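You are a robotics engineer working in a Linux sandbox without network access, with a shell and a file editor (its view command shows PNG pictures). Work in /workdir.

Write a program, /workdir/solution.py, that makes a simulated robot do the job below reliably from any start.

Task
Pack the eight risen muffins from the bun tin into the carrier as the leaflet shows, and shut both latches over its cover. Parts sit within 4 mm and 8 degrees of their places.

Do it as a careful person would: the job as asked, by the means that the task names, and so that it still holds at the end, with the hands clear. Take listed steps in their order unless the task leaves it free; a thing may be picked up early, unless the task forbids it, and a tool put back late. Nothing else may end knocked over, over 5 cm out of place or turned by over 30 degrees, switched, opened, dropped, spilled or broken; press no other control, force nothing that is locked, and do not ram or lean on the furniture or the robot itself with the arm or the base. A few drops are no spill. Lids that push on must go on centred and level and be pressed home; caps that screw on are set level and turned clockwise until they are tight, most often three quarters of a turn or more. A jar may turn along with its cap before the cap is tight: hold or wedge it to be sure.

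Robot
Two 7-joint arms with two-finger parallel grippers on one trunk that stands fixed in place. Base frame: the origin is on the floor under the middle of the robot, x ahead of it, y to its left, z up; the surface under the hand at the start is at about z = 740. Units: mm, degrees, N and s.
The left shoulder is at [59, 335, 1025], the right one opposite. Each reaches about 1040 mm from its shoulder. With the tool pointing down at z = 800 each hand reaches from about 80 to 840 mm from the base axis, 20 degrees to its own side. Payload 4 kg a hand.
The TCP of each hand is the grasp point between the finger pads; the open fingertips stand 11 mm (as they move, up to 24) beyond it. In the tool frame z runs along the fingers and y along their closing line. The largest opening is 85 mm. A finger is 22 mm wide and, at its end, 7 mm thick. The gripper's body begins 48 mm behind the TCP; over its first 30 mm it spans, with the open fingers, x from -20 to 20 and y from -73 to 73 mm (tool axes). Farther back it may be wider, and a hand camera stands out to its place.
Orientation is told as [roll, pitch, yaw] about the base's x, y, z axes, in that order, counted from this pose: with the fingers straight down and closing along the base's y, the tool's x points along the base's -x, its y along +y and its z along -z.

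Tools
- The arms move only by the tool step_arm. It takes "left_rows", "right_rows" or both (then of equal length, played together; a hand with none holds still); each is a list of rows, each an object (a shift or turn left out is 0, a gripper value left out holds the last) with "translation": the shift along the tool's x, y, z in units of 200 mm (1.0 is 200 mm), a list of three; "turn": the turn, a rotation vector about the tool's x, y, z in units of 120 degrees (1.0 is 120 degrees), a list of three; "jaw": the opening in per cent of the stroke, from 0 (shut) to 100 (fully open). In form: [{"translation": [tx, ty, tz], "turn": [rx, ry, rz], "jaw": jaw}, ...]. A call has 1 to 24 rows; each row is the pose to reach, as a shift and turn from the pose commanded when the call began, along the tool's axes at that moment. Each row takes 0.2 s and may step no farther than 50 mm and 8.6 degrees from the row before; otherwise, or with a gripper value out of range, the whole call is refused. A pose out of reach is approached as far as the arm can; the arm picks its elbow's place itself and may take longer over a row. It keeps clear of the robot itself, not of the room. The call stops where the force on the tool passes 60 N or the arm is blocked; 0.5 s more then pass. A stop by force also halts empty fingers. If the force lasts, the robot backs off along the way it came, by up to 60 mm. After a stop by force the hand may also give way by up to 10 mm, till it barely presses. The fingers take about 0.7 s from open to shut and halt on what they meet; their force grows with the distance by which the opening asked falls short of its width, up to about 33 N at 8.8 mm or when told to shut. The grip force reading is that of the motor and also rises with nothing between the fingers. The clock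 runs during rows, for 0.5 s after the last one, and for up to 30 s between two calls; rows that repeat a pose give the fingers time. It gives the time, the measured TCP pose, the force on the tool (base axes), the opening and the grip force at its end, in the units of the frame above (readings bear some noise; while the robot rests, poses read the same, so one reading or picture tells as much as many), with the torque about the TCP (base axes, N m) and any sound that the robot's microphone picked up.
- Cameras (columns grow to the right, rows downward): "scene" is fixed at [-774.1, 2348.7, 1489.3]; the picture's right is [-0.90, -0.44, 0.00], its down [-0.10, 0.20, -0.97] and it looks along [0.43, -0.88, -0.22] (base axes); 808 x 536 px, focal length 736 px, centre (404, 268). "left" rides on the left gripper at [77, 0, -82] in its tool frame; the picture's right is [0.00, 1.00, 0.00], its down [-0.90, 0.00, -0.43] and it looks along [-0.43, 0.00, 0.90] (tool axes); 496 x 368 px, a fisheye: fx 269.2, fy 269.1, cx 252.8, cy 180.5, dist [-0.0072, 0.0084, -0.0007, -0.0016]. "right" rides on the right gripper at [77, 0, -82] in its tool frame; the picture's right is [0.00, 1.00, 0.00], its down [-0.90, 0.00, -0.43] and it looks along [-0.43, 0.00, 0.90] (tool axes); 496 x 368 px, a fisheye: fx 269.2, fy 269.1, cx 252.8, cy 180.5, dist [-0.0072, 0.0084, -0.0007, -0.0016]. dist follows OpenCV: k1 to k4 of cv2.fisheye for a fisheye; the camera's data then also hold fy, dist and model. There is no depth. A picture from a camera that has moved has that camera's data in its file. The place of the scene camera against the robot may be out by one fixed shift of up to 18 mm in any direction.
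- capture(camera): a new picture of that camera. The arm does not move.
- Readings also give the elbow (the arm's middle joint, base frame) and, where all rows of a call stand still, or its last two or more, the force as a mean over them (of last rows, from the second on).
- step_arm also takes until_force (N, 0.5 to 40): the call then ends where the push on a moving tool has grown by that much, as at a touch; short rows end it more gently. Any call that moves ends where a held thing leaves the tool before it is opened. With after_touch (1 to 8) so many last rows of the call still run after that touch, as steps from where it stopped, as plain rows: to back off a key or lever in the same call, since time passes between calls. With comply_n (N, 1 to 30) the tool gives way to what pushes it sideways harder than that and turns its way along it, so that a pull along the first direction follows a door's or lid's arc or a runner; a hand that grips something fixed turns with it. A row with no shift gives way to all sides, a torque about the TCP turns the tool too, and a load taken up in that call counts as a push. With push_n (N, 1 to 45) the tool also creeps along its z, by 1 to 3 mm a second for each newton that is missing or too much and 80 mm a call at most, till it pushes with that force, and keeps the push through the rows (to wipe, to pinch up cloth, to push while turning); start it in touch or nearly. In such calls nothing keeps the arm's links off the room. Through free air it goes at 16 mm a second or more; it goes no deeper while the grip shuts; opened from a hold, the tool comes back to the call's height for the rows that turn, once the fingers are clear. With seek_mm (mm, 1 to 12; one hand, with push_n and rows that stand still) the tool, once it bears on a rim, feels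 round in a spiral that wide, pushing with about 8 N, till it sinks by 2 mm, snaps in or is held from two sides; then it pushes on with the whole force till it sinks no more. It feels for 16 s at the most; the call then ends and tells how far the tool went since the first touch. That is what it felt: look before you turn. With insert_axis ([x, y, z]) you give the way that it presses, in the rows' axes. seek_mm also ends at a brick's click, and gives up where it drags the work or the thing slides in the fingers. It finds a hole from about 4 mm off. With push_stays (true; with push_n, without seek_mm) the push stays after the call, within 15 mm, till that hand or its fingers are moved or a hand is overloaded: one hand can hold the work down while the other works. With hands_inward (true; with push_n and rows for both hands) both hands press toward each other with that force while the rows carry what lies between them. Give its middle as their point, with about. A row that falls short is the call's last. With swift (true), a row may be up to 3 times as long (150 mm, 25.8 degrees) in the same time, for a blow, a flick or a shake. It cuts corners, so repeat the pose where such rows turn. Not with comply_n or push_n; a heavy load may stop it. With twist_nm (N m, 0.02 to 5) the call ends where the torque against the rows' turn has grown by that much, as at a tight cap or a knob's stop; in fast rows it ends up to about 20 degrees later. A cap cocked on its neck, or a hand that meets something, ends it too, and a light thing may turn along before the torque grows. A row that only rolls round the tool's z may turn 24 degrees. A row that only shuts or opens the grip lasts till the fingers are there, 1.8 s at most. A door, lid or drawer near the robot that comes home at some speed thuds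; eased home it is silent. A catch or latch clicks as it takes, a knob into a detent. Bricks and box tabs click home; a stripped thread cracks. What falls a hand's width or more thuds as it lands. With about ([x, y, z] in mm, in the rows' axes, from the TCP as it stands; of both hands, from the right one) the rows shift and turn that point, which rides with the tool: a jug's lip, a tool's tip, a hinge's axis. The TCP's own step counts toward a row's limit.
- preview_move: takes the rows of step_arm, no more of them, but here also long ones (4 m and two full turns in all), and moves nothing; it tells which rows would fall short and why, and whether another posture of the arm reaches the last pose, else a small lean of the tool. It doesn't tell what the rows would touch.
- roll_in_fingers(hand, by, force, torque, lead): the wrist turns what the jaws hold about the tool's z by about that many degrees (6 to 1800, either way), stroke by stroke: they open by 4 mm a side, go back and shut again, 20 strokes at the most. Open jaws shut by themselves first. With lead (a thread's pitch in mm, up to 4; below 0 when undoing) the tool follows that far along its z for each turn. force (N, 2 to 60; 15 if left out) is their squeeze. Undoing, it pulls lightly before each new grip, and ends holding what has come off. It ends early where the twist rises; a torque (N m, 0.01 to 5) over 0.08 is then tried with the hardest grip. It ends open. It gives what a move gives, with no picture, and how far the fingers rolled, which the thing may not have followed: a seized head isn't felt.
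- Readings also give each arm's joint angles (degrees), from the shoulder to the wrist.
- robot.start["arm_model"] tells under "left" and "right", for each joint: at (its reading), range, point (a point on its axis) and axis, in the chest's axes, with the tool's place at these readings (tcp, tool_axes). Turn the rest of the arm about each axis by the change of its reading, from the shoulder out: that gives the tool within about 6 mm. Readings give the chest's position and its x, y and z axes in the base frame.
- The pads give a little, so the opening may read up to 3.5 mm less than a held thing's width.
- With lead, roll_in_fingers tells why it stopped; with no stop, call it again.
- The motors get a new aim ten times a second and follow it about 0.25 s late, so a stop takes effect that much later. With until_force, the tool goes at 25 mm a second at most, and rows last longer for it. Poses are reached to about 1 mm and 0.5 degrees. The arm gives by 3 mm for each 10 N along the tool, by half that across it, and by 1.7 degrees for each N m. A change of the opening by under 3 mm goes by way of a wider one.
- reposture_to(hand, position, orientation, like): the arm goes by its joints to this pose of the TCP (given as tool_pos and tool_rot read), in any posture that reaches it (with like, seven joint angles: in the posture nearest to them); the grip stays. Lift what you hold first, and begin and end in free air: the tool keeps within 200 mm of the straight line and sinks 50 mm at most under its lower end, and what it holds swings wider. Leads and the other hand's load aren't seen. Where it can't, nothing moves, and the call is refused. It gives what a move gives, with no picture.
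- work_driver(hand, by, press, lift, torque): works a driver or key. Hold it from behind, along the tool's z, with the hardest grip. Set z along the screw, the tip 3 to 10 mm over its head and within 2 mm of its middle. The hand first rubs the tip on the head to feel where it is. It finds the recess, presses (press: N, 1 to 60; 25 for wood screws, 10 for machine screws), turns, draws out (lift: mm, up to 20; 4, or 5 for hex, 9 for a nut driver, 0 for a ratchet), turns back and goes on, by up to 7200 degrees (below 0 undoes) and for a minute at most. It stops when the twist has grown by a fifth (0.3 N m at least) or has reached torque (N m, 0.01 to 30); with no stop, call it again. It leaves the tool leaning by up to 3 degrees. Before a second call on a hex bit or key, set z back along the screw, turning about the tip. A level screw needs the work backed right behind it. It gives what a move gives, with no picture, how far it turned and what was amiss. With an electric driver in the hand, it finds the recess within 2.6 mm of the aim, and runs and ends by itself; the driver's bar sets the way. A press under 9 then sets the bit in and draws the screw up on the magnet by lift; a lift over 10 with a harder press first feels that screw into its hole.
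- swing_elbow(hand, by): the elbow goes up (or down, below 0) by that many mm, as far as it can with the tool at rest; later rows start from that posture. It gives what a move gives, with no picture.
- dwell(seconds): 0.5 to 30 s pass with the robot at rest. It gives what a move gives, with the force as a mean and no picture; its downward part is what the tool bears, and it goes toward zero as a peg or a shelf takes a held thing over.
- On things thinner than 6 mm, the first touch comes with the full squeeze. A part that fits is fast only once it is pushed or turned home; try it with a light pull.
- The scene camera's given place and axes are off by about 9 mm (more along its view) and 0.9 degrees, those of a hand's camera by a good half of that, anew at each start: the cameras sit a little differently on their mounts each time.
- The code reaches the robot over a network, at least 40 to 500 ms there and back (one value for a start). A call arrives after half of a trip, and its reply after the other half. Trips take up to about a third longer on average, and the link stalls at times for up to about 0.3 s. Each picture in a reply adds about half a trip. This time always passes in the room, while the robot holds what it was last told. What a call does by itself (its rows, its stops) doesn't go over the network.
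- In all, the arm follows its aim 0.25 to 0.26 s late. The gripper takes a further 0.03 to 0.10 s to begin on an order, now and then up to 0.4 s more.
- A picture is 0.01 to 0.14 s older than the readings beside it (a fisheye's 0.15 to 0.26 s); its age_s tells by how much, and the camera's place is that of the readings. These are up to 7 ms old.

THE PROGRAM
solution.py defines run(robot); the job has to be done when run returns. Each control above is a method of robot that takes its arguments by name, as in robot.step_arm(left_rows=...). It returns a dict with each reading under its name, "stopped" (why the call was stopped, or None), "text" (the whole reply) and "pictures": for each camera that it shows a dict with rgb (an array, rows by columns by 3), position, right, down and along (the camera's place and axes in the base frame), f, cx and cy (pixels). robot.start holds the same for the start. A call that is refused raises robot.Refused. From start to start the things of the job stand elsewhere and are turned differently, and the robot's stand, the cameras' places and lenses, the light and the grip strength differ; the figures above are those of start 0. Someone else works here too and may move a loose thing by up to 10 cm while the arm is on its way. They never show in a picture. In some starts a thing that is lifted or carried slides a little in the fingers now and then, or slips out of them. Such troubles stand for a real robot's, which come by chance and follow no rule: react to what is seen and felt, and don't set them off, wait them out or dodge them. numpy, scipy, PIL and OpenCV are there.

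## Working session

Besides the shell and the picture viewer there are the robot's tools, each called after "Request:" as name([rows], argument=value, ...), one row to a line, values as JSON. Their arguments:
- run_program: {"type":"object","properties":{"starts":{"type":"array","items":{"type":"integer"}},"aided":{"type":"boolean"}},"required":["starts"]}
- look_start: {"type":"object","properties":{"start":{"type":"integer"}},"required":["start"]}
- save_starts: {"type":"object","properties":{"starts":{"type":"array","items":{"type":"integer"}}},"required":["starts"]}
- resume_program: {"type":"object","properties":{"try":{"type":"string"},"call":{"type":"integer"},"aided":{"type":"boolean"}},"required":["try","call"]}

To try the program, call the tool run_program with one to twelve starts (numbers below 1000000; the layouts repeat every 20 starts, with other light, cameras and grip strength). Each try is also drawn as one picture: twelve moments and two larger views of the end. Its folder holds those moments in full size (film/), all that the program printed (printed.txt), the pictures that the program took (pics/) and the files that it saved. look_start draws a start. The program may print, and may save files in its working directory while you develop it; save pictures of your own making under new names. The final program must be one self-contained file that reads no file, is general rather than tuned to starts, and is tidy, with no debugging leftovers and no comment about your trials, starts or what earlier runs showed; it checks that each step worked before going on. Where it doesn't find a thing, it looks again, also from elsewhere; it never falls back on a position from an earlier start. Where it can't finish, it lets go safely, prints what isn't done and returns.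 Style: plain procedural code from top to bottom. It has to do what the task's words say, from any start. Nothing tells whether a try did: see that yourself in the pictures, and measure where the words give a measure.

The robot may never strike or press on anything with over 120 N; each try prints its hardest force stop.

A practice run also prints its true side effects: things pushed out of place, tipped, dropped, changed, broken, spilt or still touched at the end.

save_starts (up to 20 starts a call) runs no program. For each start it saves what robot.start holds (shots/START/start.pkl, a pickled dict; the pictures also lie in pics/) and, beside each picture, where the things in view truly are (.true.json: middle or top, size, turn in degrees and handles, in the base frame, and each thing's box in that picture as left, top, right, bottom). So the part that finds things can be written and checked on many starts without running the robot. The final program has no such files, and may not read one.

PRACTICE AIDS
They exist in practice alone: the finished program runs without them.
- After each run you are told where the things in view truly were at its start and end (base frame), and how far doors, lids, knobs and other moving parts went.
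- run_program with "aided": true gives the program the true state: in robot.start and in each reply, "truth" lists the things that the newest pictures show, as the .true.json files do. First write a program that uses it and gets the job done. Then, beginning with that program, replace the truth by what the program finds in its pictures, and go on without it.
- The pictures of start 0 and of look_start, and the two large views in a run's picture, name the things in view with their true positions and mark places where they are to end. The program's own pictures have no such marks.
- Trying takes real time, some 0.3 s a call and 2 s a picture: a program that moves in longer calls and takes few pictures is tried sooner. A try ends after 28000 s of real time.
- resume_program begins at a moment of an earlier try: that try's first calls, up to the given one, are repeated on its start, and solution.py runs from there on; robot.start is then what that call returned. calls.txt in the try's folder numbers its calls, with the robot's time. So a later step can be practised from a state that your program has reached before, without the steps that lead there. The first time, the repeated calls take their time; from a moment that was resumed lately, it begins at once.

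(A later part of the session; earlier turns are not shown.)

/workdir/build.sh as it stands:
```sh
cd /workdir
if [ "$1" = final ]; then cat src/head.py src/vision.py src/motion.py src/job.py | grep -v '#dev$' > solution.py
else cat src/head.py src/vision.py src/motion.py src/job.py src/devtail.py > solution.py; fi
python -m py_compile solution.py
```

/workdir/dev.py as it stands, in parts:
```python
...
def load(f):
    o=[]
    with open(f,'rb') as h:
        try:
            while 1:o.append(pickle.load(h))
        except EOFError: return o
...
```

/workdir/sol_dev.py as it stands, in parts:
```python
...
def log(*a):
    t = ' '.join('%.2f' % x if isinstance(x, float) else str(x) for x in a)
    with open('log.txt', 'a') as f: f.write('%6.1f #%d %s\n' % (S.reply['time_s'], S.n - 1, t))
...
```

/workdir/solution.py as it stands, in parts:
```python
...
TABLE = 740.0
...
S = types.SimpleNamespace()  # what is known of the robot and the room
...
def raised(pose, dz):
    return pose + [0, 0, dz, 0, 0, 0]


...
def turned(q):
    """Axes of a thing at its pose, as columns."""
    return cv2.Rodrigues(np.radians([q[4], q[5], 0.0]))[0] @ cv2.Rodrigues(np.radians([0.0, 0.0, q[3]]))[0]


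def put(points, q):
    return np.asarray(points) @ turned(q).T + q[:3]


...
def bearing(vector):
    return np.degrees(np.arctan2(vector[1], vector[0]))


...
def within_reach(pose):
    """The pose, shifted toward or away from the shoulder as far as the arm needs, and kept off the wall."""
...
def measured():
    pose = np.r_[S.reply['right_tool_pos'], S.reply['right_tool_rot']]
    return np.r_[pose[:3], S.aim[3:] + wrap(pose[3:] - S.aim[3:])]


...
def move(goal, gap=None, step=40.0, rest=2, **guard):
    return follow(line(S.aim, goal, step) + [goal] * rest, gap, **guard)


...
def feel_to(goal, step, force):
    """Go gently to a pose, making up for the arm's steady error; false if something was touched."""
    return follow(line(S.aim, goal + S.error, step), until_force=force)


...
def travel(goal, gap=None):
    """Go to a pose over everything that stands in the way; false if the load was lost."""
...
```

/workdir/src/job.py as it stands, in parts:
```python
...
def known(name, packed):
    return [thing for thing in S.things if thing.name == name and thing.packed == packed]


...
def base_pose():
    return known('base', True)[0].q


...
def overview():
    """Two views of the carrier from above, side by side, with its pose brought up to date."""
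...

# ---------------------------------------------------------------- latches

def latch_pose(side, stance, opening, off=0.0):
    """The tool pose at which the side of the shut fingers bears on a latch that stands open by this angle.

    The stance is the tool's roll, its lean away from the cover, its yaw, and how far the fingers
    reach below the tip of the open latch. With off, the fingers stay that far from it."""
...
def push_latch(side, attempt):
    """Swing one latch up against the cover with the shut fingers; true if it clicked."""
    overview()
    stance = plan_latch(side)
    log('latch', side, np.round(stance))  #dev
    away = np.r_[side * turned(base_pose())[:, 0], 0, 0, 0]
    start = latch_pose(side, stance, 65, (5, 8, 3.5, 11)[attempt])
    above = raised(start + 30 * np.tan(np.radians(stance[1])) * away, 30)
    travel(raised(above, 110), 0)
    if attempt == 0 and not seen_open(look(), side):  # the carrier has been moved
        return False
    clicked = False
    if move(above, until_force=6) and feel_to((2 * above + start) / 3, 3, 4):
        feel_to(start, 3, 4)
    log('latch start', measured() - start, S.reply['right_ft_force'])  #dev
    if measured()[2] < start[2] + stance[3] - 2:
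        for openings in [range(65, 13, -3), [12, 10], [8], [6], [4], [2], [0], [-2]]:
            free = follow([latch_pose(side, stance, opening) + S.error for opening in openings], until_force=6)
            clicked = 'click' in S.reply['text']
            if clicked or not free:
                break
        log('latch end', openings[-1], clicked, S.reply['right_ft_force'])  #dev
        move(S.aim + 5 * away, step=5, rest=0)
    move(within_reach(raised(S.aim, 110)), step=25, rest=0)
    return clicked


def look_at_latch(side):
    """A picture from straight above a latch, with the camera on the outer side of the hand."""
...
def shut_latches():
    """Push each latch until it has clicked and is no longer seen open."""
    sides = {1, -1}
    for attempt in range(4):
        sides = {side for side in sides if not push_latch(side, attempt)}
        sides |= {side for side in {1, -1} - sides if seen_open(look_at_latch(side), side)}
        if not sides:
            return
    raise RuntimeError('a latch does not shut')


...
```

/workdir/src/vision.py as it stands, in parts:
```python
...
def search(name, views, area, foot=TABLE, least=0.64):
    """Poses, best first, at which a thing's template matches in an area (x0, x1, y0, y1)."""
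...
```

View /workdir/v/a.png

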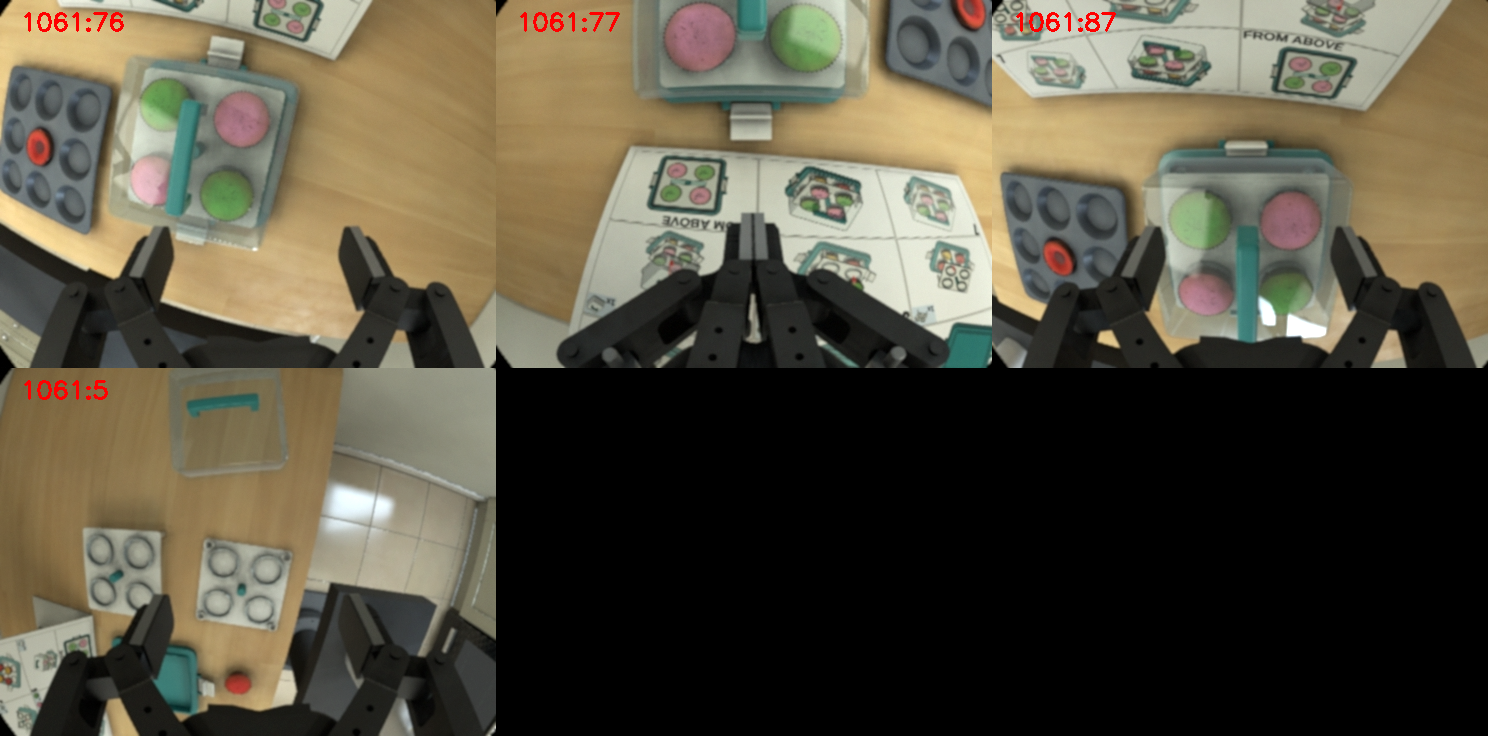

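```bash
cd /workdir && cat > t41.py <<'EOF'
import glob, re, collections
out = collections.defaultdict(list)
for f in sorted(glob.glob('runs/0[2-4]*_start*/log.txt')):
    r, s = re.search(r'runs/(\d+)_start(\d+)', f).groups()
    if int(r) < 26: continue
    L = open(f).read().splitlines()
    cur = None; seq = []
    for l in L:
        m = re.search(r'latch (-?1) \[(.*?)\]', l)
        if m: cur = [m[1], ' '.join(m[2].split()), None, None]; seq.append(cur)
        m = re.search(r'latch start \[(.*?)\]', l)
        if m and cur: cur[2] = float(m[1].split()[2])
        m = re.search(r'latch end (\S+) (\S+)', l)
        if m and cur: cur[3] = m[2]
    for c in seq:
        if not c[1].endswith('11.') or c[3] != 'True' or c[2] > 1.2: out[int(s) % 20].append((r, s, *c))
for k in sorted(out):
    print('layout', k)
    for x in out[k]: print('   ', x)
EOF
python t41.py; grep -l refind runs/0[3-4]*_start*/log.txt | head -20
```

```text
layout 0
    ('027', '200', '1', '0. 0. -100. 4.', -0.3, 'True')
    ('030', '220', '1', '0. 0. -100. 4.', -0.4, 'True')
    ('034', '240', '1', '0. 0. -99. 4.', 1.4, 'True')
    ('048', '1000', '1', '0. 0. -99. 4.', -0.4, 'True')
layout 1
    ('026', '161', '1', '-10. 5. 6. 4.', -0.1, 'True')
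    ('027', '201', '1', '-10. 5. 6. 4.', 0.9, 'True')
    ('034', '241', '1', '0. 5. 6. 7.', 3.1, 'True')
    ('048', '1021', '1', '0. 5. 6. 4.', 0.8, 'True')
    ('048', '1061', '1', '0. 5. 6. 4.', 1.8, None)
    ('048', '1061', '1', '0. 5. 6. 4.', 7.5, None)
    ('048', '1061', '1', '0. 5. 6. 4.', 0.1, 'True')
layout 4
    ('027', '204', '1', '0. 0. -97. 4.', 0.7, 'True')
    ('031', '224', '1', '0. 0. -97. 4.', -0.4, 'True')
    ('033', '204', '1', '0. 0. -97. 4.', -0.1, 'True')
    ('034', '244', '1', '0. 0. -97. 4.', 0.1, 'True')
layout 6
    ('031', '226', '1', '0. 10. -2. 7.', 0.9, 'True')
    ('034', '246', '1', '0. 10. -2. 11.', 2.7, 'True')
    ('048', '1006', '1', '0. 10. -2. 11.', 4.0, 'True')
layout 7
    ('026', '167', '-1', '50. 20. -342. 4.', 0.2, 'True')
    ('027', '207', '-1', '50. 20. -342. 4.', -0.6, 'True')
    ('031', '227', '-1', '50. 20. -342. 4.', 0.5, 'True')
    ('034', '247', '-1', '50. 20. -342. 4.', 0.0, 'True')
layout 10
    ('030', '210', '1', '0. 0. -87. 4.', -0.4, 'True')
    ('031', '230', '1', '0. 0. -87. 4.', -0.1, 'True')
    ('032', '210', '1', '0. 0. -87. 4.', -0.2, 'True')
    ('034', '250', '1', '0. 0. -87. 4.', -0.5, 'True')
layout 11
    ('031', '231', '1', '0. 0. -96. 11.', 2.1, 'True')
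layout 14
    ('030', '214', '1', '0. 0. -87. 4.', 0.6, 'True')
    ('031', '234', '1', '0. 0. -87. 4.', 0.3, 'True')
    ('048', '1074', '1', '0. 0. -87. 4.', -0.5, 'True')
layout 18
    ('033', '238', '-1', '50. 20. -343. 4.', 0.4, 'True')
    ('037', '258', '-1', '40. 15. -343. 7.', -0.2, 'True')
runs/032_start210/log.txt
runs/033_start202/log.txt
runs/033_start235/log.txt
runs/033_start239/log.txt
```

```bash
cd /workdir && cat src/rp.py; echo ------; cat src/inject3.py; echo ------; cat > t42.py <<'EOF'
import json, numpy as np, glob
for s in range(20):
    T = {}
    for n in (s, 1000 + s, 1020 + s, 1040 + s):
        for f in glob.glob(f'shots/{n}/pics/*.true.json'):
            d = json.load(open(f)); d = d['things'] if isinstance(d, dict) and 'things' in d else d
            for t in d: T.setdefault(t['name'], t)
    if s == 0: print(T.get('carrier leaflet'))
    b, l = T['carrier base'], T.get('carrier leaflet')
    if not l: print(s, 'no leaflet'); continue
    a = np.radians(l['yaw'] + 90); n = np.array([np.cos(a), np.sin(a)]); t = np.array([-n[1], n[0]])
    depth = min(l['size'][:2]) / 2
    ya = np.radians(b['yaw']); u = np.array([np.cos(ya), np.sin(ya)]); v = np.array([-u[1], u[0]])
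    tips = [np.array(b['centre'][:2]) + sg * 131 * u + k * 20 * v for sg in (1, -1) for k in (1, -1)]
    corners = [np.array(b['centre'][:2]) + sg * 75 * u + k * 75 * v + 20 * n for sg in (1, -1) for k in (1, -1)]
    f = lambda P: min((np.array(l['centre'][:2]) - p) @ n - depth for p in P)
    print(s, 'base yaw', b['yaw'], 'latch gap %.0f' % f(tips), 'corner gap %.0f' % f(corners), l['size'])
EOF
python t42.py
```

```text
def rp(p,e,like=None):
    a=azimuth(p); like=like or [a-30,30,-40,90,20,65,150-a+e[2]]
    S.reply=S.robot.reposture_to(hand='right',position=[float(x) for x in p],orientation=[float(wrap(x)) for x in e],like=[float(x) for x in like])
    S.aim['right']=(np.array(p,float),np.array(e,float))
def go(way,**k):
    follow(way,**k); S.aim['right']=way[-1]; return np.r_[measured()[0]-way[-1][0],measured()[1]-way[-1][1]]
def run(robot):
    S.robot,S.reply=robot,robot.start
    S.aim={h:(np.array(S.reply[h+'_tool_pos'],float),np.array(S.reply[h+'_tool_rot'],float)) for h in SHOULDER}
    move([260,560,1080],[0,0,90],'left',rest=0)
    rng=np.random.default_rng(0); c=np.array([440,-150,900.]); e=np.array([0,10,-150.])
    move(c,e); E={}
    def add(k,v): E.setdefault(k,[]).append(v)
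    for n in range(8):
        p=c+rng.normal(0,3,3); t=S.reply['time_s']; rp(p,e,S.reply['right_joint angles']); add('rp',np.r_[measured()[0]-p,measured()[1]-e]); add('t',[S.reply['time_s']-t])
        add('down1',go(line(S.aim['right'],(p-[0,0,12],e),1.0),until_force=3))
        add('still',go([S.aim['right']]*3))
        add('up',go([(p,e)]*3))
        add('down2',go(line(S.aim['right'],(p-[0,0,12],e),2.0)))
        add('upslow',go(line(S.aim['right'],(p,e),3.0)))
        q=p+rng.normal(0,2,3); add('small',go([(q,e)]*3))
        add('smallslow',go(line(S.aim['right'],(p,e),0.5)))
    for k,v in E.items():
        v=np.array(v); print(k,v.mean(0).round(2),v.std(0).round(2))
    print(np.array([E[k][3] for k in E if k!='t']).round(1))
------

_sits = sits
S.forced = 0
def sits(q, part):
    if part[0] in ('yellow', 'red') and S.forced < 4 and _sits(q, part):
        S.forced += 1
        return False
    return _sits(q, part)
_pack = pack
def pack(step, missing):
    if step == 2: raise RuntimeError('test over')
    _pack(step, missing)
------
{'name': 'carrier leaflet', 'centre': [705.0, -110.0, 873.0], 'size': [420.0, 193.0, 265.0], 'yaw': -95.0, 'tilt': 0, 'foot_top_z': [740.0, 1005.0], 'box': [285, 205, 384, 293]}
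0 base yaw 81.0 latch gap 136 corner gap 65 [420.0, 193.0, 265.0]
1 base yaw -174.0 latch gap 18 corner gap 49 [420.0, 193.0, 265.0]
2 no leaflet
3 base yaw -94.0 latch gap 119 corner gap 45 [420.0, 193.0, 265.0]
4 base yaw -97.0 latch gap 128 corner gap 62 [420.0, 193.0, 265.0]
5 base yaw -59.0 latch gap 83 corner gap 44 [420.0, 193.0, 265.0]
6 base yaw -2.0 latch gap 25 corner gap 60 [420.0, 193.0, 265.0]
7 base yaw 18.0 latch gap 133 corner gap 151 [420.0, 193.0, 265.0]
8 base yaw -96.0 latch gap 145 corner gap 76 [420.0, 193.0, 265.0]
9 base yaw -98.0 latch gap 98 corner gap 32 [420.0, 193.0, 265.0]
10 base yaw 93.0 latch gap 262 corner gap 194 [420.0, 193.0, 265.0]
11 base yaw 84.0 latch gap 219 corner gap 145 [420.0, 193.0, 265.0]
12 no leaflet
13 base yaw -103.0 latch gap 121 corner gap 61 [420.0, 193.0, 265.0]
14 base yaw -87.0 latch gap 221 corner gap 148 [420.0, 193.0, 265.0]
15 no leaflet
16 base yaw 179.0 latch gap 35 corner gap 69 [420.0, 193.0, 265.0]
17 base yaw 96.0 latch gap 100 corner gap 31 [420.0, 193.0, 265.0]
18 base yaw -163.0 latch gap 145 corner gap 170 [420.0, 193.0, 265.0]
19 base yaw -10.0 latch gap 47 corner gap 73 [420.0, 193.0, 265.0]
```

```bash
cd /workdir && cp -r src src_048 && python - <<'EOF'
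p='src/job.py'; s=open(p).read()
old="""        move(S.aim + 5 * away, step=5, rest=0)
    move(within_reach(raised(S.aim, 110)), step=25, rest=0)
"""
new="""        move(S.aim + 5 * away, step=5, rest=0)
    else:  # the leaflet may stand too close behind the latch: ease it back for the next attempt
        feel_to(raised(S.aim, 2) + 10 * away, 2, 6)
        log('latch room', measured() - start, S.reply['right_ft_force'])  #dev
    move(within_reach(raised(S.aim, 110)), step=25, rest=0)
"""
assert old in s; open(p,'w').write(s.replace(old,new))
EOF
cat > src/inject4.py <<'EOF'

_calibrate = calibrate
def calibrate():
    _calibrate()
    leaf, q = known('leaflet', False)[0].q, base_pose()
    n = turned(leaf)[:, 0]
    gap = min((leaf[:3] - p) @ n for p in put([(s * 131, k * 20, 0) for s in (1, -1) for k in (1, -1)], q))
    target = np.random.default_rng(int(S.gain[0] * 1e6)).uniform(4, 15)
    u = turned(q)[:, 0] * np.sign(turned(q)[0, 0])
    log('inject gap', gap, 'target', target)
    yaw = bearing(u) - 180
    inside = np.r_[q[:2] + 55 * u[:2], TABLE + 36, 0, 0, yaw]
    travel(raised(inside, 60), 0)
    move(inside, step=10)
    feel_to(inside + np.r_[40 * u, 0, 0, 0], 1, 1.2)
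    log('inject touch', (measured() - q)[:3] @ u)
    move(np.r_[q[:2] + (71 + gap - target) * u[:2], inside[2:]], step=2)
    move(raised(S.aim, 80) - np.r_[8 * u, 0, 0, 0])
    known('base', True)[0].q = q + np.r_[(gap - target) * u, 0, 0, 0]
    overview()
    q = base_pose()
    log('inject gap now', min((leaf[:3] - p) @ n for p in put([(s * 131, k * 20, 0) for s in (1, -1) for k in (1, -1)], q)))
EOF
sh build.sh && cat src/inject4.py >> solution.py && python -m py_compile solution.py
```

```text
(no output)
```

Request:
run_program(starts=[281,286,296,299,301])

```text
start 281: the program ran to its end; ended at 601 s after 352 calls; force stops 0; side effects: none; picture: runs/049_start281/film.png
truly, at the start (base frame, mm): carrier base middle [496.0, -193.0, 751.0], turned -174.0 degrees; flat deck middle [344.0, -443.0, 756.0], turned -89.0 degrees; legged deck middle [559.0, -439.0, 779.0], turned -84.0 degrees; small red muffin middle [317.0, -235.0, 756.0], turned -114.0 degrees; small yellow muffin middle [420.0, 138.0, 759.0], turned 40.0 degrees; small red muffin middle [493.0, -8.0, 759.0], turned 31.0 degrees; small yellow muffin middle [328.0, 254.0, 756.0], turned 82.0 degrees; small green muffin middle [347.0, 138.0, 759.0], turned -7.0 degrees; small pink muffin middle [444.0, 237.0, 756.0], turned -89.0 degrees; small green muffin middle [420.0, -8.0, 759.0], turned 125.0 degrees; small pink muffin middle [570.0, 131.0, 756.0], turned -109.0 degrees; carrier cover middle [415.0, -723.0, 801.0], turned 15.0 degrees; carrier right latch middle [382.0, -205.0, 755.0], turned to 65.0 degrees (shut 0.0, open 65.0); carrier left latch middle [610.0, -181.0, 755.0], turned to 65.0 degrees (shut 0.0, open 65.0); sunken muffin middle [420.0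, 65.0, 755.0], turned 12.0 degrees; bun tin middle [420.0, 65.0, 748.0], turned -90.0 degrees
truly, at the end (base frame, mm): carrier base middle [506.0, -192.0, 751.0], turned -174.0 degrees; flat deck middle [506.0, -193.0, 760.0], turned -84.0 degrees; legged deck middle [505.0, -193.0, 786.0], turned -84.0 degrees; small red muffin middle [470.0, -236.0, 763.0], turned -121.0 degrees; small yellow muffin middle [462.0, -157.0, 763.0], turned 46.0 degrees; small red muffin middle [541.0, -148.0, 763.0], turned 38.0 degrees; small yellow muffin middle [549.0, -229.0, 763.0], turned 28.0 degrees; small green muffin middle [470.0, -237.0, 812.0], turned -46.0 degrees; small pink muffin middle [549.0, -228.0, 812.0], turned -128.0 degrees; small green muffin middle [540.0, -149.0, 812.0], turned 102.0 degrees; small pink muffin middle [462.0, -157.0, 812.0], turned -73.0 degrees; carrier cover middle [506.0, -193.0, 817.0], turned 6.0 degrees; carrier right latch middle [407.0, -203.0, 763.0], turned to 0.0 degrees (shut 0.0, open 65.0); carrier left latch middle [605.0, -182.0, 763.0], turned to 0.1 degrees (shut 0.0, open 65.0); carrier leaflet middle [753.0, -95.0, 873.0], turned -86.0 degrees; sunken muffin middle [420.0, 65.0, 755.0], turned 12.0 degrees
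truly, parts that move: carrier right latch turns from 0 (shut) to 65 (open) degrees: 65 at the start, 0 to 65 on the way, 0 at the end; carrier left latch turns from 0 (shut) to 65 (open) degrees: 65 at the start, 0.1 to 65 on the way, 0.1 at the end
Done: the muffins are packed and both latches are shut.

start 286: the program ran to its end; ended at 659 s after 379 calls; force stops 0; side effects: none; picture: runs/049_start286/film.png
truly, at the start (base frame, mm): carrier base middle [451.0, -197.0, 751.0], turned -2.0 degrees; flat deck middle [289.0, -470.0, 756.0], turned -101.0 degrees; legged deck middle [491.0, -443.0, 779.0], turned -90.0 degrees; small red muffin middle [539.0, 105.0, 756.0], turned 141.0 degrees; small yellow muffin middle [542.0, 9.0, 756.0], turned 159.0 degrees; small red muffin middle [443.0, -8.0, 759.0], turned 31.0 degrees; small yellow muffin middle [443.0, 65.0, 759.0], turned 106.0 degrees; small green muffin middle [358.0, 230.0, 756.0], turned -81.0 degrees; small pink muffin middle [297.0, -8.0, 759.0], turned 78.0 degrees; small green muffin middle [370.0, -8.0, 759.0], turned 125.0 degrees; small pink muffin middle [264.0, -98.0, 756.0], turned -127.0 degrees; carrier cover middle [365.0, -704.0, 801.0], turned -112.0 degrees; carrier right latch middle [566.0, -201.0, 755.0], turned to 65.0 degrees (shut 0.0, open 65.0); sunken muffin middle [370.0, 65.0, 755.0], turned 12.0 degrees; bun tin middle [370.0, 65.0, 748.0], turned -90.0 degrees; carrier leaflet middle [705.0, -153.0, 873.0], turned -91.0 degrees
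truly, at the end (base frame, mm): carrier base middle [473.0, -198.0, 751.0], turned -2.0 degrees; flat deck middle [473.0, -198.0, 760.0], turned -92.0 degrees; legged deck middle [474.0, -199.0, 786.0], turned -92.0 degrees; small red muffin middle [433.0, -237.0, 763.0], turned 108.0 degrees; small yellow muffin middle [435.0, -157.0, 763.0], turned 142.0 degrees; small red muffin middle [515.0, -161.0, 763.0], turned 29.0 degrees; small yellow muffin middle [511.0, -240.0, 763.0], turned 103.0 degrees; small green muffin middle [433.0, -238.0, 812.0], turned -127.0 degrees; small pink muffin middle [512.0, -240.0, 812.0], turned 76.0 degrees; small green muffin middle [516.0, -161.0, 812.0], turned 92.0 degrees; small pink muffin middle [436.0, -158.0, 812.0], turned -148.0 degrees; carrier cover middle [473.0, -199.0, 817.0], turned -3.0 degrees; carrier left latch middle [374.0, -194.0, 763.0], turned to 0.0 degrees (shut 0.0, open 65.0); carrier right latch middle [573.0, -202.0, 763.0], turned to 0.1 degrees (shut 0.0, open 65.0); carrier leaflet middle [720.0, -153.0, 873.0], turned -89.0 degrees; sunken muffin middle [370.0, 65.0, 755.0], turned 12.0 degrees
truly, parts that move: carrier right latch turns from 0 (shut) to 65 (open) degrees: 65 at the start, 0.1 to 65 on the way, 0.1 at the end; carrier left latch turns from 0 (shut) to 65 (open) degrees: 65 at the start, 0 to 65 on the way, 0 at the end
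pink: not gripped
Not seated yet: pink, pink, green, green
Done: the muffins are packed and both latches are shut.

start 296: the program ran to its end; ended at 629 s after 352 calls; force stops 0; side effects: none; picture: runs/049_start296/film.png
truly, at the start (base frame, mm): carrier base middle [456.0, -141.0, 751.0], turned 179.0 degrees; flat deck middle [280.0, -366.0, 756.0], turned -90.0 degrees; legged deck middle [478.0, -355.0, 779.0], turned -90.0 degrees; small red muffin middle [541.0, 72.0, 756.0], turned -107.0 degrees; small yellow muffin middle [370.0, 238.0, 759.0], turned 40.0 degrees; small red muffin middle [450.0, 12.0, 756.0], turned -26.0 degrees; small yellow muffin middle [272.0, -63.0, 756.0], turned 0.0 degrees; small green muffin middle [523.0, 163.0, 756.0], turned 6.0 degrees; small pink muffin middle [269.0, 24.0, 756.0], turned 107.0 degrees; small green muffin middle [326.0, 348.0, 756.0], turned 69.0 degrees; small pink muffin middle [509.0, 323.0, 756.0], turned 25.0 degrees; carrier cover middle [400.0, -598.0, 801.0], turned 31.0 degrees; carrier left latch middle [570.0, -142.0, 755.0], turned to 65.0 degrees (shut 0.0, open 65.0); carrier leaflet middle [718.0, -160.0, 873.0], turned -93.0 degrees; carrier right latch middle [341.0, -139.0, 755.0], turned to 65.0 degrees (shut 0.0, open 65.0); sunken muffin middle [370.0, 165.0, 755.0], turned 12.0 degrees
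truly, at the end (base frame, mm): carrier base middle [481.0, -141.0, 751.0], turned 180.0 degrees; flat deck middle [481.0, -140.0, 760.0], turned -91.0 degrees; legged deck middle [481.0, -140.0, 786.0], turned -91.0 degrees; small red muffin middle [441.0, -180.0, 763.0], turned -124.0 degrees; small yellow muffin middle [520.0, -181.0, 763.0], turned -5.0 degrees; small red muffin middle [521.0, -101.0, 763.0], turned -57.0 degrees; small yellow muffin middle [441.0, -101.0, 763.0], turned -14.0 degrees; small green muffin middle [521.0, -100.0, 812.0], turned 20.0 degrees; small pink muffin middle [441.0, -99.0, 812.0], turned 77.0 degrees; small green muffin middle [440.0, -179.0, 812.0], turned 38.0 degrees; small pink muffin middle [520.0, -179.0, 812.0], turned -6.0 degrees; carrier cover middle [480.0, -140.0, 817.0], turned 0.0 degrees; carrier right latch middle [382.0, -140.0, 763.0], turned to 0.0 degrees (shut 0.0, open 65.0); carrier left latch middle [581.0, -142.0, 763.0], turned to 0.1 degrees (shut 0.0, open 65.0); carrier leaflet middle [733.0, -161.0, 873.0], turned -94.0 degrees; folded blue t-shirt middle [542.0, 571.0, 771.0], turned -89.0 degrees
truly, parts that move: carrier left latch turns from 0 (shut) to 65 (open) degrees: 65 at the start, 0.1 to 65 on the way, 0.1 at the end; carrier right latch turns from 0 (shut) to 65 (open) degrees: 65 at the start, 0 to 65 on the way, 0 at the end
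Done: the muffins are packed and both latches are shut.

start 299: the program ran to its end; ended at 626 s after 333 calls; force stops 0; side effects: none; picture: runs/049_start299/film.png
truly, at the start (base frame, mm): carrier base middle [439.0, -279.0, 751.0], turned -10.0 degrees; flat deck middle [307.0, -512.0, 756.0], turned -93.0 degrees; legged deck middle [507.0, -502.0, 779.0], turned -80.0 degrees; small red muffin middle [297.0, 15.0, 759.0], turned -35.0 degrees; small yellow muffin middle [550.0, -71.0, 756.0], turned -68.0 degrees; small red muffin middle [443.0, -58.0, 759.0], turned 31.0 degrees; small yellow muffin middle [443.0, 15.0, 759.0], turned 106.0 degrees; small green muffin middle [376.0, 181.0, 756.0], turned 13.0 degrees; small pink muffin middle [261.0, -167.0, 756.0], turned 103.0 degrees; small green muffin middle [370.0, -58.0, 759.0], turned 125.0 degrees; small pink muffin middle [613.0, 87.0, 756.0], turned -47.0 degrees; carrier cover middle [432.0, -764.0, 801.0], turned 156.0 degrees; sunken muffin middle [370.0, 15.0, 755.0], turned 12.0 degrees; bun tin middle [370.0, 15.0, 748.0], turned -90.0 degrees; carrier right latch middle [551.0, -300.0, 755.0], turned to 65.0 degrees (shut 0.0, open 65.0); carrier left latch middle [326.0, -258.0, 755.0], turned to 65.0 degrees (shut 0.0, open 65.0)
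truly, at the end (base frame, mm): carrier base middle [475.0, -286.0, 751.0], turned -10.0 degrees; flat deck middle [476.0, -287.0, 760.0], turned -10.0 degrees; legged deck middle [476.0, -287.0, 786.0], turned -11.0 degrees; small red muffin middle [522.0, -254.0, 763.0], turned -45.0 degrees; small yellow muffin middle [508.0, -333.0, 763.0], turned -92.0 degrees; small red muffin middle [429.0, -319.0, 763.0], turned 22.0 degrees; small yellow muffin middle [443.0, -240.0, 763.0], turned 95.0 degrees; small green muffin middle [522.0, -255.0, 812.0], turned -43.0 degrees; small pink muffin middle [508.0, -333.0, 812.0], turned 63.0 degrees; small green muffin middle [429.0, -318.0, 812.0], turned 85.0 degrees; small pink muffin middle [445.0, -240.0, 812.0], turned -72.0 degrees; carrier cover middle [475.0, -286.0, 817.0], turned 170.0 degrees; carrier leaflet middle [723.0, -273.0, 873.0], turned -89.0 degrees; carrier right latch middle [573.0, -304.0, 763.0], turned to 0.1 degrees (shut 0.0, open 65.0); carrier left latch middle [378.0, -268.0, 763.0], turned to 0.0 degrees (shut 0.0, open 65.0); folded blue t-shirt middle [542.0, 421.0, 771.0], turned -89.0 degrees
truly, parts that move: carrier right latch turns from 0 (shut) to 65 (open) degrees: 65 at the start, 0.1 to 65 on the way, 0.1 at the end; carrier left latch turns from 0 (shut) to 65 (open) degrees: 65 at the start, 0 to 65 on the way, 0 at the end
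Done: the muffins are packed and both latches are shut.

start 301: the program ran to its end; ended at 691 s after 351 calls; force stops 0; side effects: none; picture: runs/049_start301/film.png
truly, at the start (base frame, mm): carrier base middle [496.0, -193.0, 751.0], turned -174.0 degrees; flat deck middle [344.0, -443.0, 756.0], turned -89.0 degrees; legged deck middle [559.0, -439.0, 779.0], turned -84.0 degrees; small red muffin middle [317.0, -235.0, 756.0], turned -114.0 degrees; small yellow muffin middle [420.0, 138.0, 759.0], turned 40.0 degrees; small red muffin middle [493.0, -8.0, 759.0], turned 31.0 degrees; small yellow muffin middle [328.0, 254.0, 756.0], turned 82.0 degrees; small green muffin middle [347.0, 138.0, 759.0], turned -7.0 degrees; small pink muffin middle [444.0, 237.0, 756.0], turned -89.0 degrees; small green muffin middle [420.0, -8.0, 759.0], turned 125.0 degrees; small pink muffin middle [570.0, 131.0, 756.0], turned -109.0 degrees; carrier cover middle [415.0, -723.0, 801.0], turned 15.0 degrees; sunken muffin middle [420.0, 65.0, 755.0], turned 12.0 degrees; bun tin middle [420.0, 65.0, 748.0], turned -90.0 degrees; carrier left latch middle [610.0, -181.0, 755.0], turned to 65.0 degrees (shut 0.0, open 65.0); carrier right latch middle [382.0, -205.0, 755.0], turned to 65.0 degrees (shut 0.0, open 65.0)
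truly, at the end (base frame, mm): carrier base middle [506.0, -192.0, 751.0], turned -174.0 degrees; flat deck middle [506.0, -193.0, 760.0], turned -84.0 degrees; legged deck middle [506.0, -193.0, 786.0], turned -84.0 degrees; small red muffin middle [470.0, -237.0, 763.0], turned -120.0 degrees; small yellow muffin middle [462.0, -157.0, 763.0], turned 45.0 degrees; small red muffin middle [542.0, -149.0, 763.0], turned 37.0 degrees; small yellow muffin middle [550.0, -229.0, 763.0], turned 27.0 degrees; small green muffin middle [471.0, -237.0, 812.0], turned -48.0 degrees; small pink muffin middle [550.0, -228.0, 812.0], turned -128.0 degrees; small green muffin middle [542.0, -149.0, 812.0], turned 101.0 degrees; small pink muffin middle [462.0, -157.0, 812.0], turned -73.0 degrees; carrier cover middle [507.0, -192.0, 817.0], turned 6.0 degrees; carrier right latch middle [407.0, -202.0, 763.0], turned to 0.0 degrees (shut 0.0, open 65.0); carrier left latch middle [605.0, -182.0, 763.0], turned to 0.1 degrees (shut 0.0, open 65.0); carrier leaflet middle [749.0, -97.0, 873.0], turned -87.0 degrees; sunken muffin middle [420.0, 65.0, 755.0], turned 12.0 degrees
truly, parts that move: carrier left latch turns from 0 (shut) to 65 (open) degrees: 65 at the start, 0.1 to 65 on the way, 0.1 at the end; carrier right latch turns from 0 (shut) to 65 (open) degrees: 65 at the start, 0 to 65 on the way, 0 at the end
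Done: the muffins are packed and both latches are shut.
```

```bash
cd /workdir && for s in 281 286 296 299 301; do echo == $s; grep -E "inject|latch [^w]|stop" runs/049_start$s/log.txt | sed 's/  */ /g' | cut -c1-130; done
```

```text
== 281
 67.5 #9 inject gap 16.39 target 10.57
 87.0 #9 inject touch 69.77
 97.0 #11 inject gap now 8.56
 444.6 #68 latch 1 [0. 5. 6. 4.]
 462.0 #69 latch start [ 1.2 0.7 15.5 -0.2 0.1 -0.1] [0.1, 0.0, -0.9]
 463.8 #69 latch room [11.3 2.2 18.5 0.1 -0.2 0. ] [-1.8, 0.3, -0.1]
 476.0 #71 latch -1 [ 0. 0. 6. 11.]
 495.3 #72 latch start [-0.3 -0.2 -0. 0.2 0. 0.1] [0.3, -0.6, 1.1]
 500.5 #72 latch end 10 True [0.3, -0.3, 0.4]
 517.4 #75 latch 1 [0. 5. 6. 4.]
 535.6 #75 latch start [ 0.8 -0.3 7.5 0. 0.1 0.1] [-1.2, -0.1, 0.2]
 537.1 #75 latch room [ 5.2 -0.3 8.5 0. 0.2 0.1] [-0.4, -0.2, 0.5]
 555.1 #78 latch 1 [0. 5. 6. 4.]
 575.0 #78 latch start [-0.4 0. 0.1 0. 0.2 -0. ] [0.3, -0.2, 0.0]
 580.2 #78 latch end 10 True [-0.5, -0.5, 0.1]
== 286
 67.9 #9 inject gap 26.45 target 8.38
 88.1 #9 inject touch 69.15
 99.2 #11 inject gap now 5.21
 506.1 #78 latch 1 [ 0. 5. -2. 4.]
 523.0 #79 latch start [ 1.2 0.6 26.2 -0. 0.1 0. ] [-1.2, 0.9, -0.3]
 524.5 #79 latch room [ 7. -0.8 26.9 -0. 0.1 0. ] [0.3, 0.1, 0.1]
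 537.3 #81 latch -1 [ 0. 0. -2. 11.]
 556.2 #82 latch start [-0.5 -0.8 -0.3 0. 0.1 -0.2] [0.9, -0.8, -0.3]
 561.4 #82 latch end 10 True [0.6, 0.5, 0.2]
 577.3 #85 latch 1 [ 0. 5. -2. 4.]
 592.9 #85 latch start [ 1.6 0.2 27. 0. 0. 0.1] [-0.8, 0.0, -0.7]
 594.7 #85 latch room [12.3 -1. 31.5 0. 0. 0.1] [-1.4, -0.5, 2.3]
 611.4 #88 latch 1 [ 0. 5. -2. 4.]
 630.5 #88 latch start [-0.7 0. 1.2 -0.1 0.2 -0.2] [-0.7, 0.9, 0.4]
 635.7 #88 latch end 10 True [0.3, 0.5, 0.7]
== 296
 69.1 #9 inject gap 33.77 target 10.83
 95.0 #9 inject touch 94.68
 104.5 #11 inject gap now 7.59
 468.3 #68 latch 1 [ 0. 5. -1. 4.]
 486.9 #69 latch start [ 1.1 0.7 18.9 0.2 0. 0.1] [0.4, 0.1, 0.6]
 488.8 #69 latch room [ 8.4 -0.8 20.6 0.2 -0. 0.1] [-0.6, -0.3, -1.4]
 502.3 #71 latch -1 [ 0. 0. -1. 11.]
 521.8 #72 latch start [ 0.2 0.3 -0.1 -0.1 -0.2 0.1] [-0.1, -0.1, -0.1]
 527.1 #72 latch end 10 True [0.1, 0.7, 0.1]
 543.7 #75 latch 1 [ 0. 5. -0. 4.]
 562.7 #75 latch start [ 0.1 -0.8 11.3 0.1 0.2 0.2] [-0.8, 0.2, -0.6]
 564.4 #75 latch room [ 9.4 -0.3 14.4 0.2 -0.2 -0.3] [-1.6, 0.4, 3.3]
 580.9 #78 latch 1 [ 0. 5. -0. 4.]
 600.3 #78 latch start [ 0.1 0.1 0.2 -0.1 0.1 -0. ] [0.6, 0.6, 0.8]
 605.6 #78 latch end 10 True [0.0, 0.3, -0.7]
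== 299
 81.4 #9 inject gap 49.22 target 13.63
 103.6 #9 inject touch 72.47
 117.5 #11 inject gap now 12.94
 500.7 #68 latch 1 [ 0. 0. -10. 11.]
 521.0 #69 latch start [-0.2 0.9 -0.3 0. -0.3 0. ] [-0.1, 0.3, 0.1]
 526.5 #69 latch end 10 True [0.3, 0.1, -0.4]
 541.5 #71 latch -1 [ 0. 5. -10. 4.]
 561.0 #72 latch start [ 0.8 -0.5 13.4 -0.2 0. -0.1] [-1.0, 0.9, -0.4]
 563.0 #72 latch room [10.9 -2.4 15.6 -0.2 0. -0.1] [-0.7, 0.0, 2.2]
 581.4 #75 latch -1 [ 0. 5. -10. 4.]
 600.8 #75 latch start [-0.1 -0.8 1.3 0.2 0. 0.1] [-0.7, -0.7, 2.0]
 606.4 #75 latch end 10 True [0.3, 0.3, 0.3]
== 301
 80.9 #9 inject gap 16.24 target 8.57
 102.9 #9 inject touch 76.08
 114.2 #11 inject gap now 6.59
 521.1 #68 latch 1 [0. 5. 6. 4.]
 539.5 #69 latch start [ 1.8 0.5 22.4 0. -0.1 0.1] [-0.8, 0.2, -0.6]
 541.0 #69 latch room [ 3.7 0.3 23.3 0. -0.1 0.1] [-0.3, 0.2, -0.3]
 555.1 #71 latch -1 [ 0. 0. 6. 11.]
 576.8 #72 latch start [-0. 0. -0. 0. -0.1 0.1] [-0.3, -0.6, 1.0]
 582.4 #72 latch end 10 True [-0.3, -0.5, -0.8]
 601.5 #75 latch 1 [0. 5. 6. 4.]
 618.8 #75 latch start [ 2.3 -0. 26.5 -0.2 0.1 0. ] [-0.5, -0.5, 0.2]
 621.0 #75 latch room [11.4 1.5 29.6 0.2 -0.1 0. ] [-0.1, -0.9, 0.3]
 641.5 #78 latch 1 [0. 5. 6. 4.]
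 661.1 #78 latch start [-0.4 0.4 0.6 0.1 0.1 -0. ] [-0.4, -0.5, 0.7]
 666.7 #78 latch end 10 True [-0.2, 0.1, 0.6]
```

```bash
cd /workdir && python - <<'EOF'
p='src/job.py'; s=open(p).read()
old="""# ---------------------------------------------------------------- latches

"""
new="""# ---------------------------------------------------------------- latches

LATCH_GAPS = (5, 3.5, 8, 4, 11, 4)  # how far outside the open latch the fingers come down, at each attempt


"""
assert old in s; s=s.replace(old,new)
old="latch_pose(side, stance, 65, (5, 8, 3.5, 11)[attempt])"
assert old in s; s=s.replace(old,"latch_pose(side, stance, 65, LATCH_GAPS[attempt])")
old="""    sides = {1, -1}
    for attempt in range(4):"""
assert old in s; s=s.replace(old,"""    sides = {1, -1}
    for attempt in range(len(LATCH_GAPS)):""")
open(p,'w').write(s)
EOF
sh build.sh final && python lint.py; awk 'length>120' solution.py; grep -nE "#dev|log\(|pickle|open\(|truth|inject" solution.py; wc -l solution.py; cp solution.py final_050.py
```

```text
unused function run
undefined set()
set()
140:    warmth = np.log(pixels[:, 0] / pixels[:, 2])
147:    warm, cold = np.log(r / g), np.log(b / g)
1110:def seen_open(view, side):
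1125:    if attempt == 0 and not seen_open(look(), side):  # the carrier has been moved
1155:        sides |= {side for side in {1, -1} - sides if seen_open(look_at_latch(side), side)}
1184 solution.py
```

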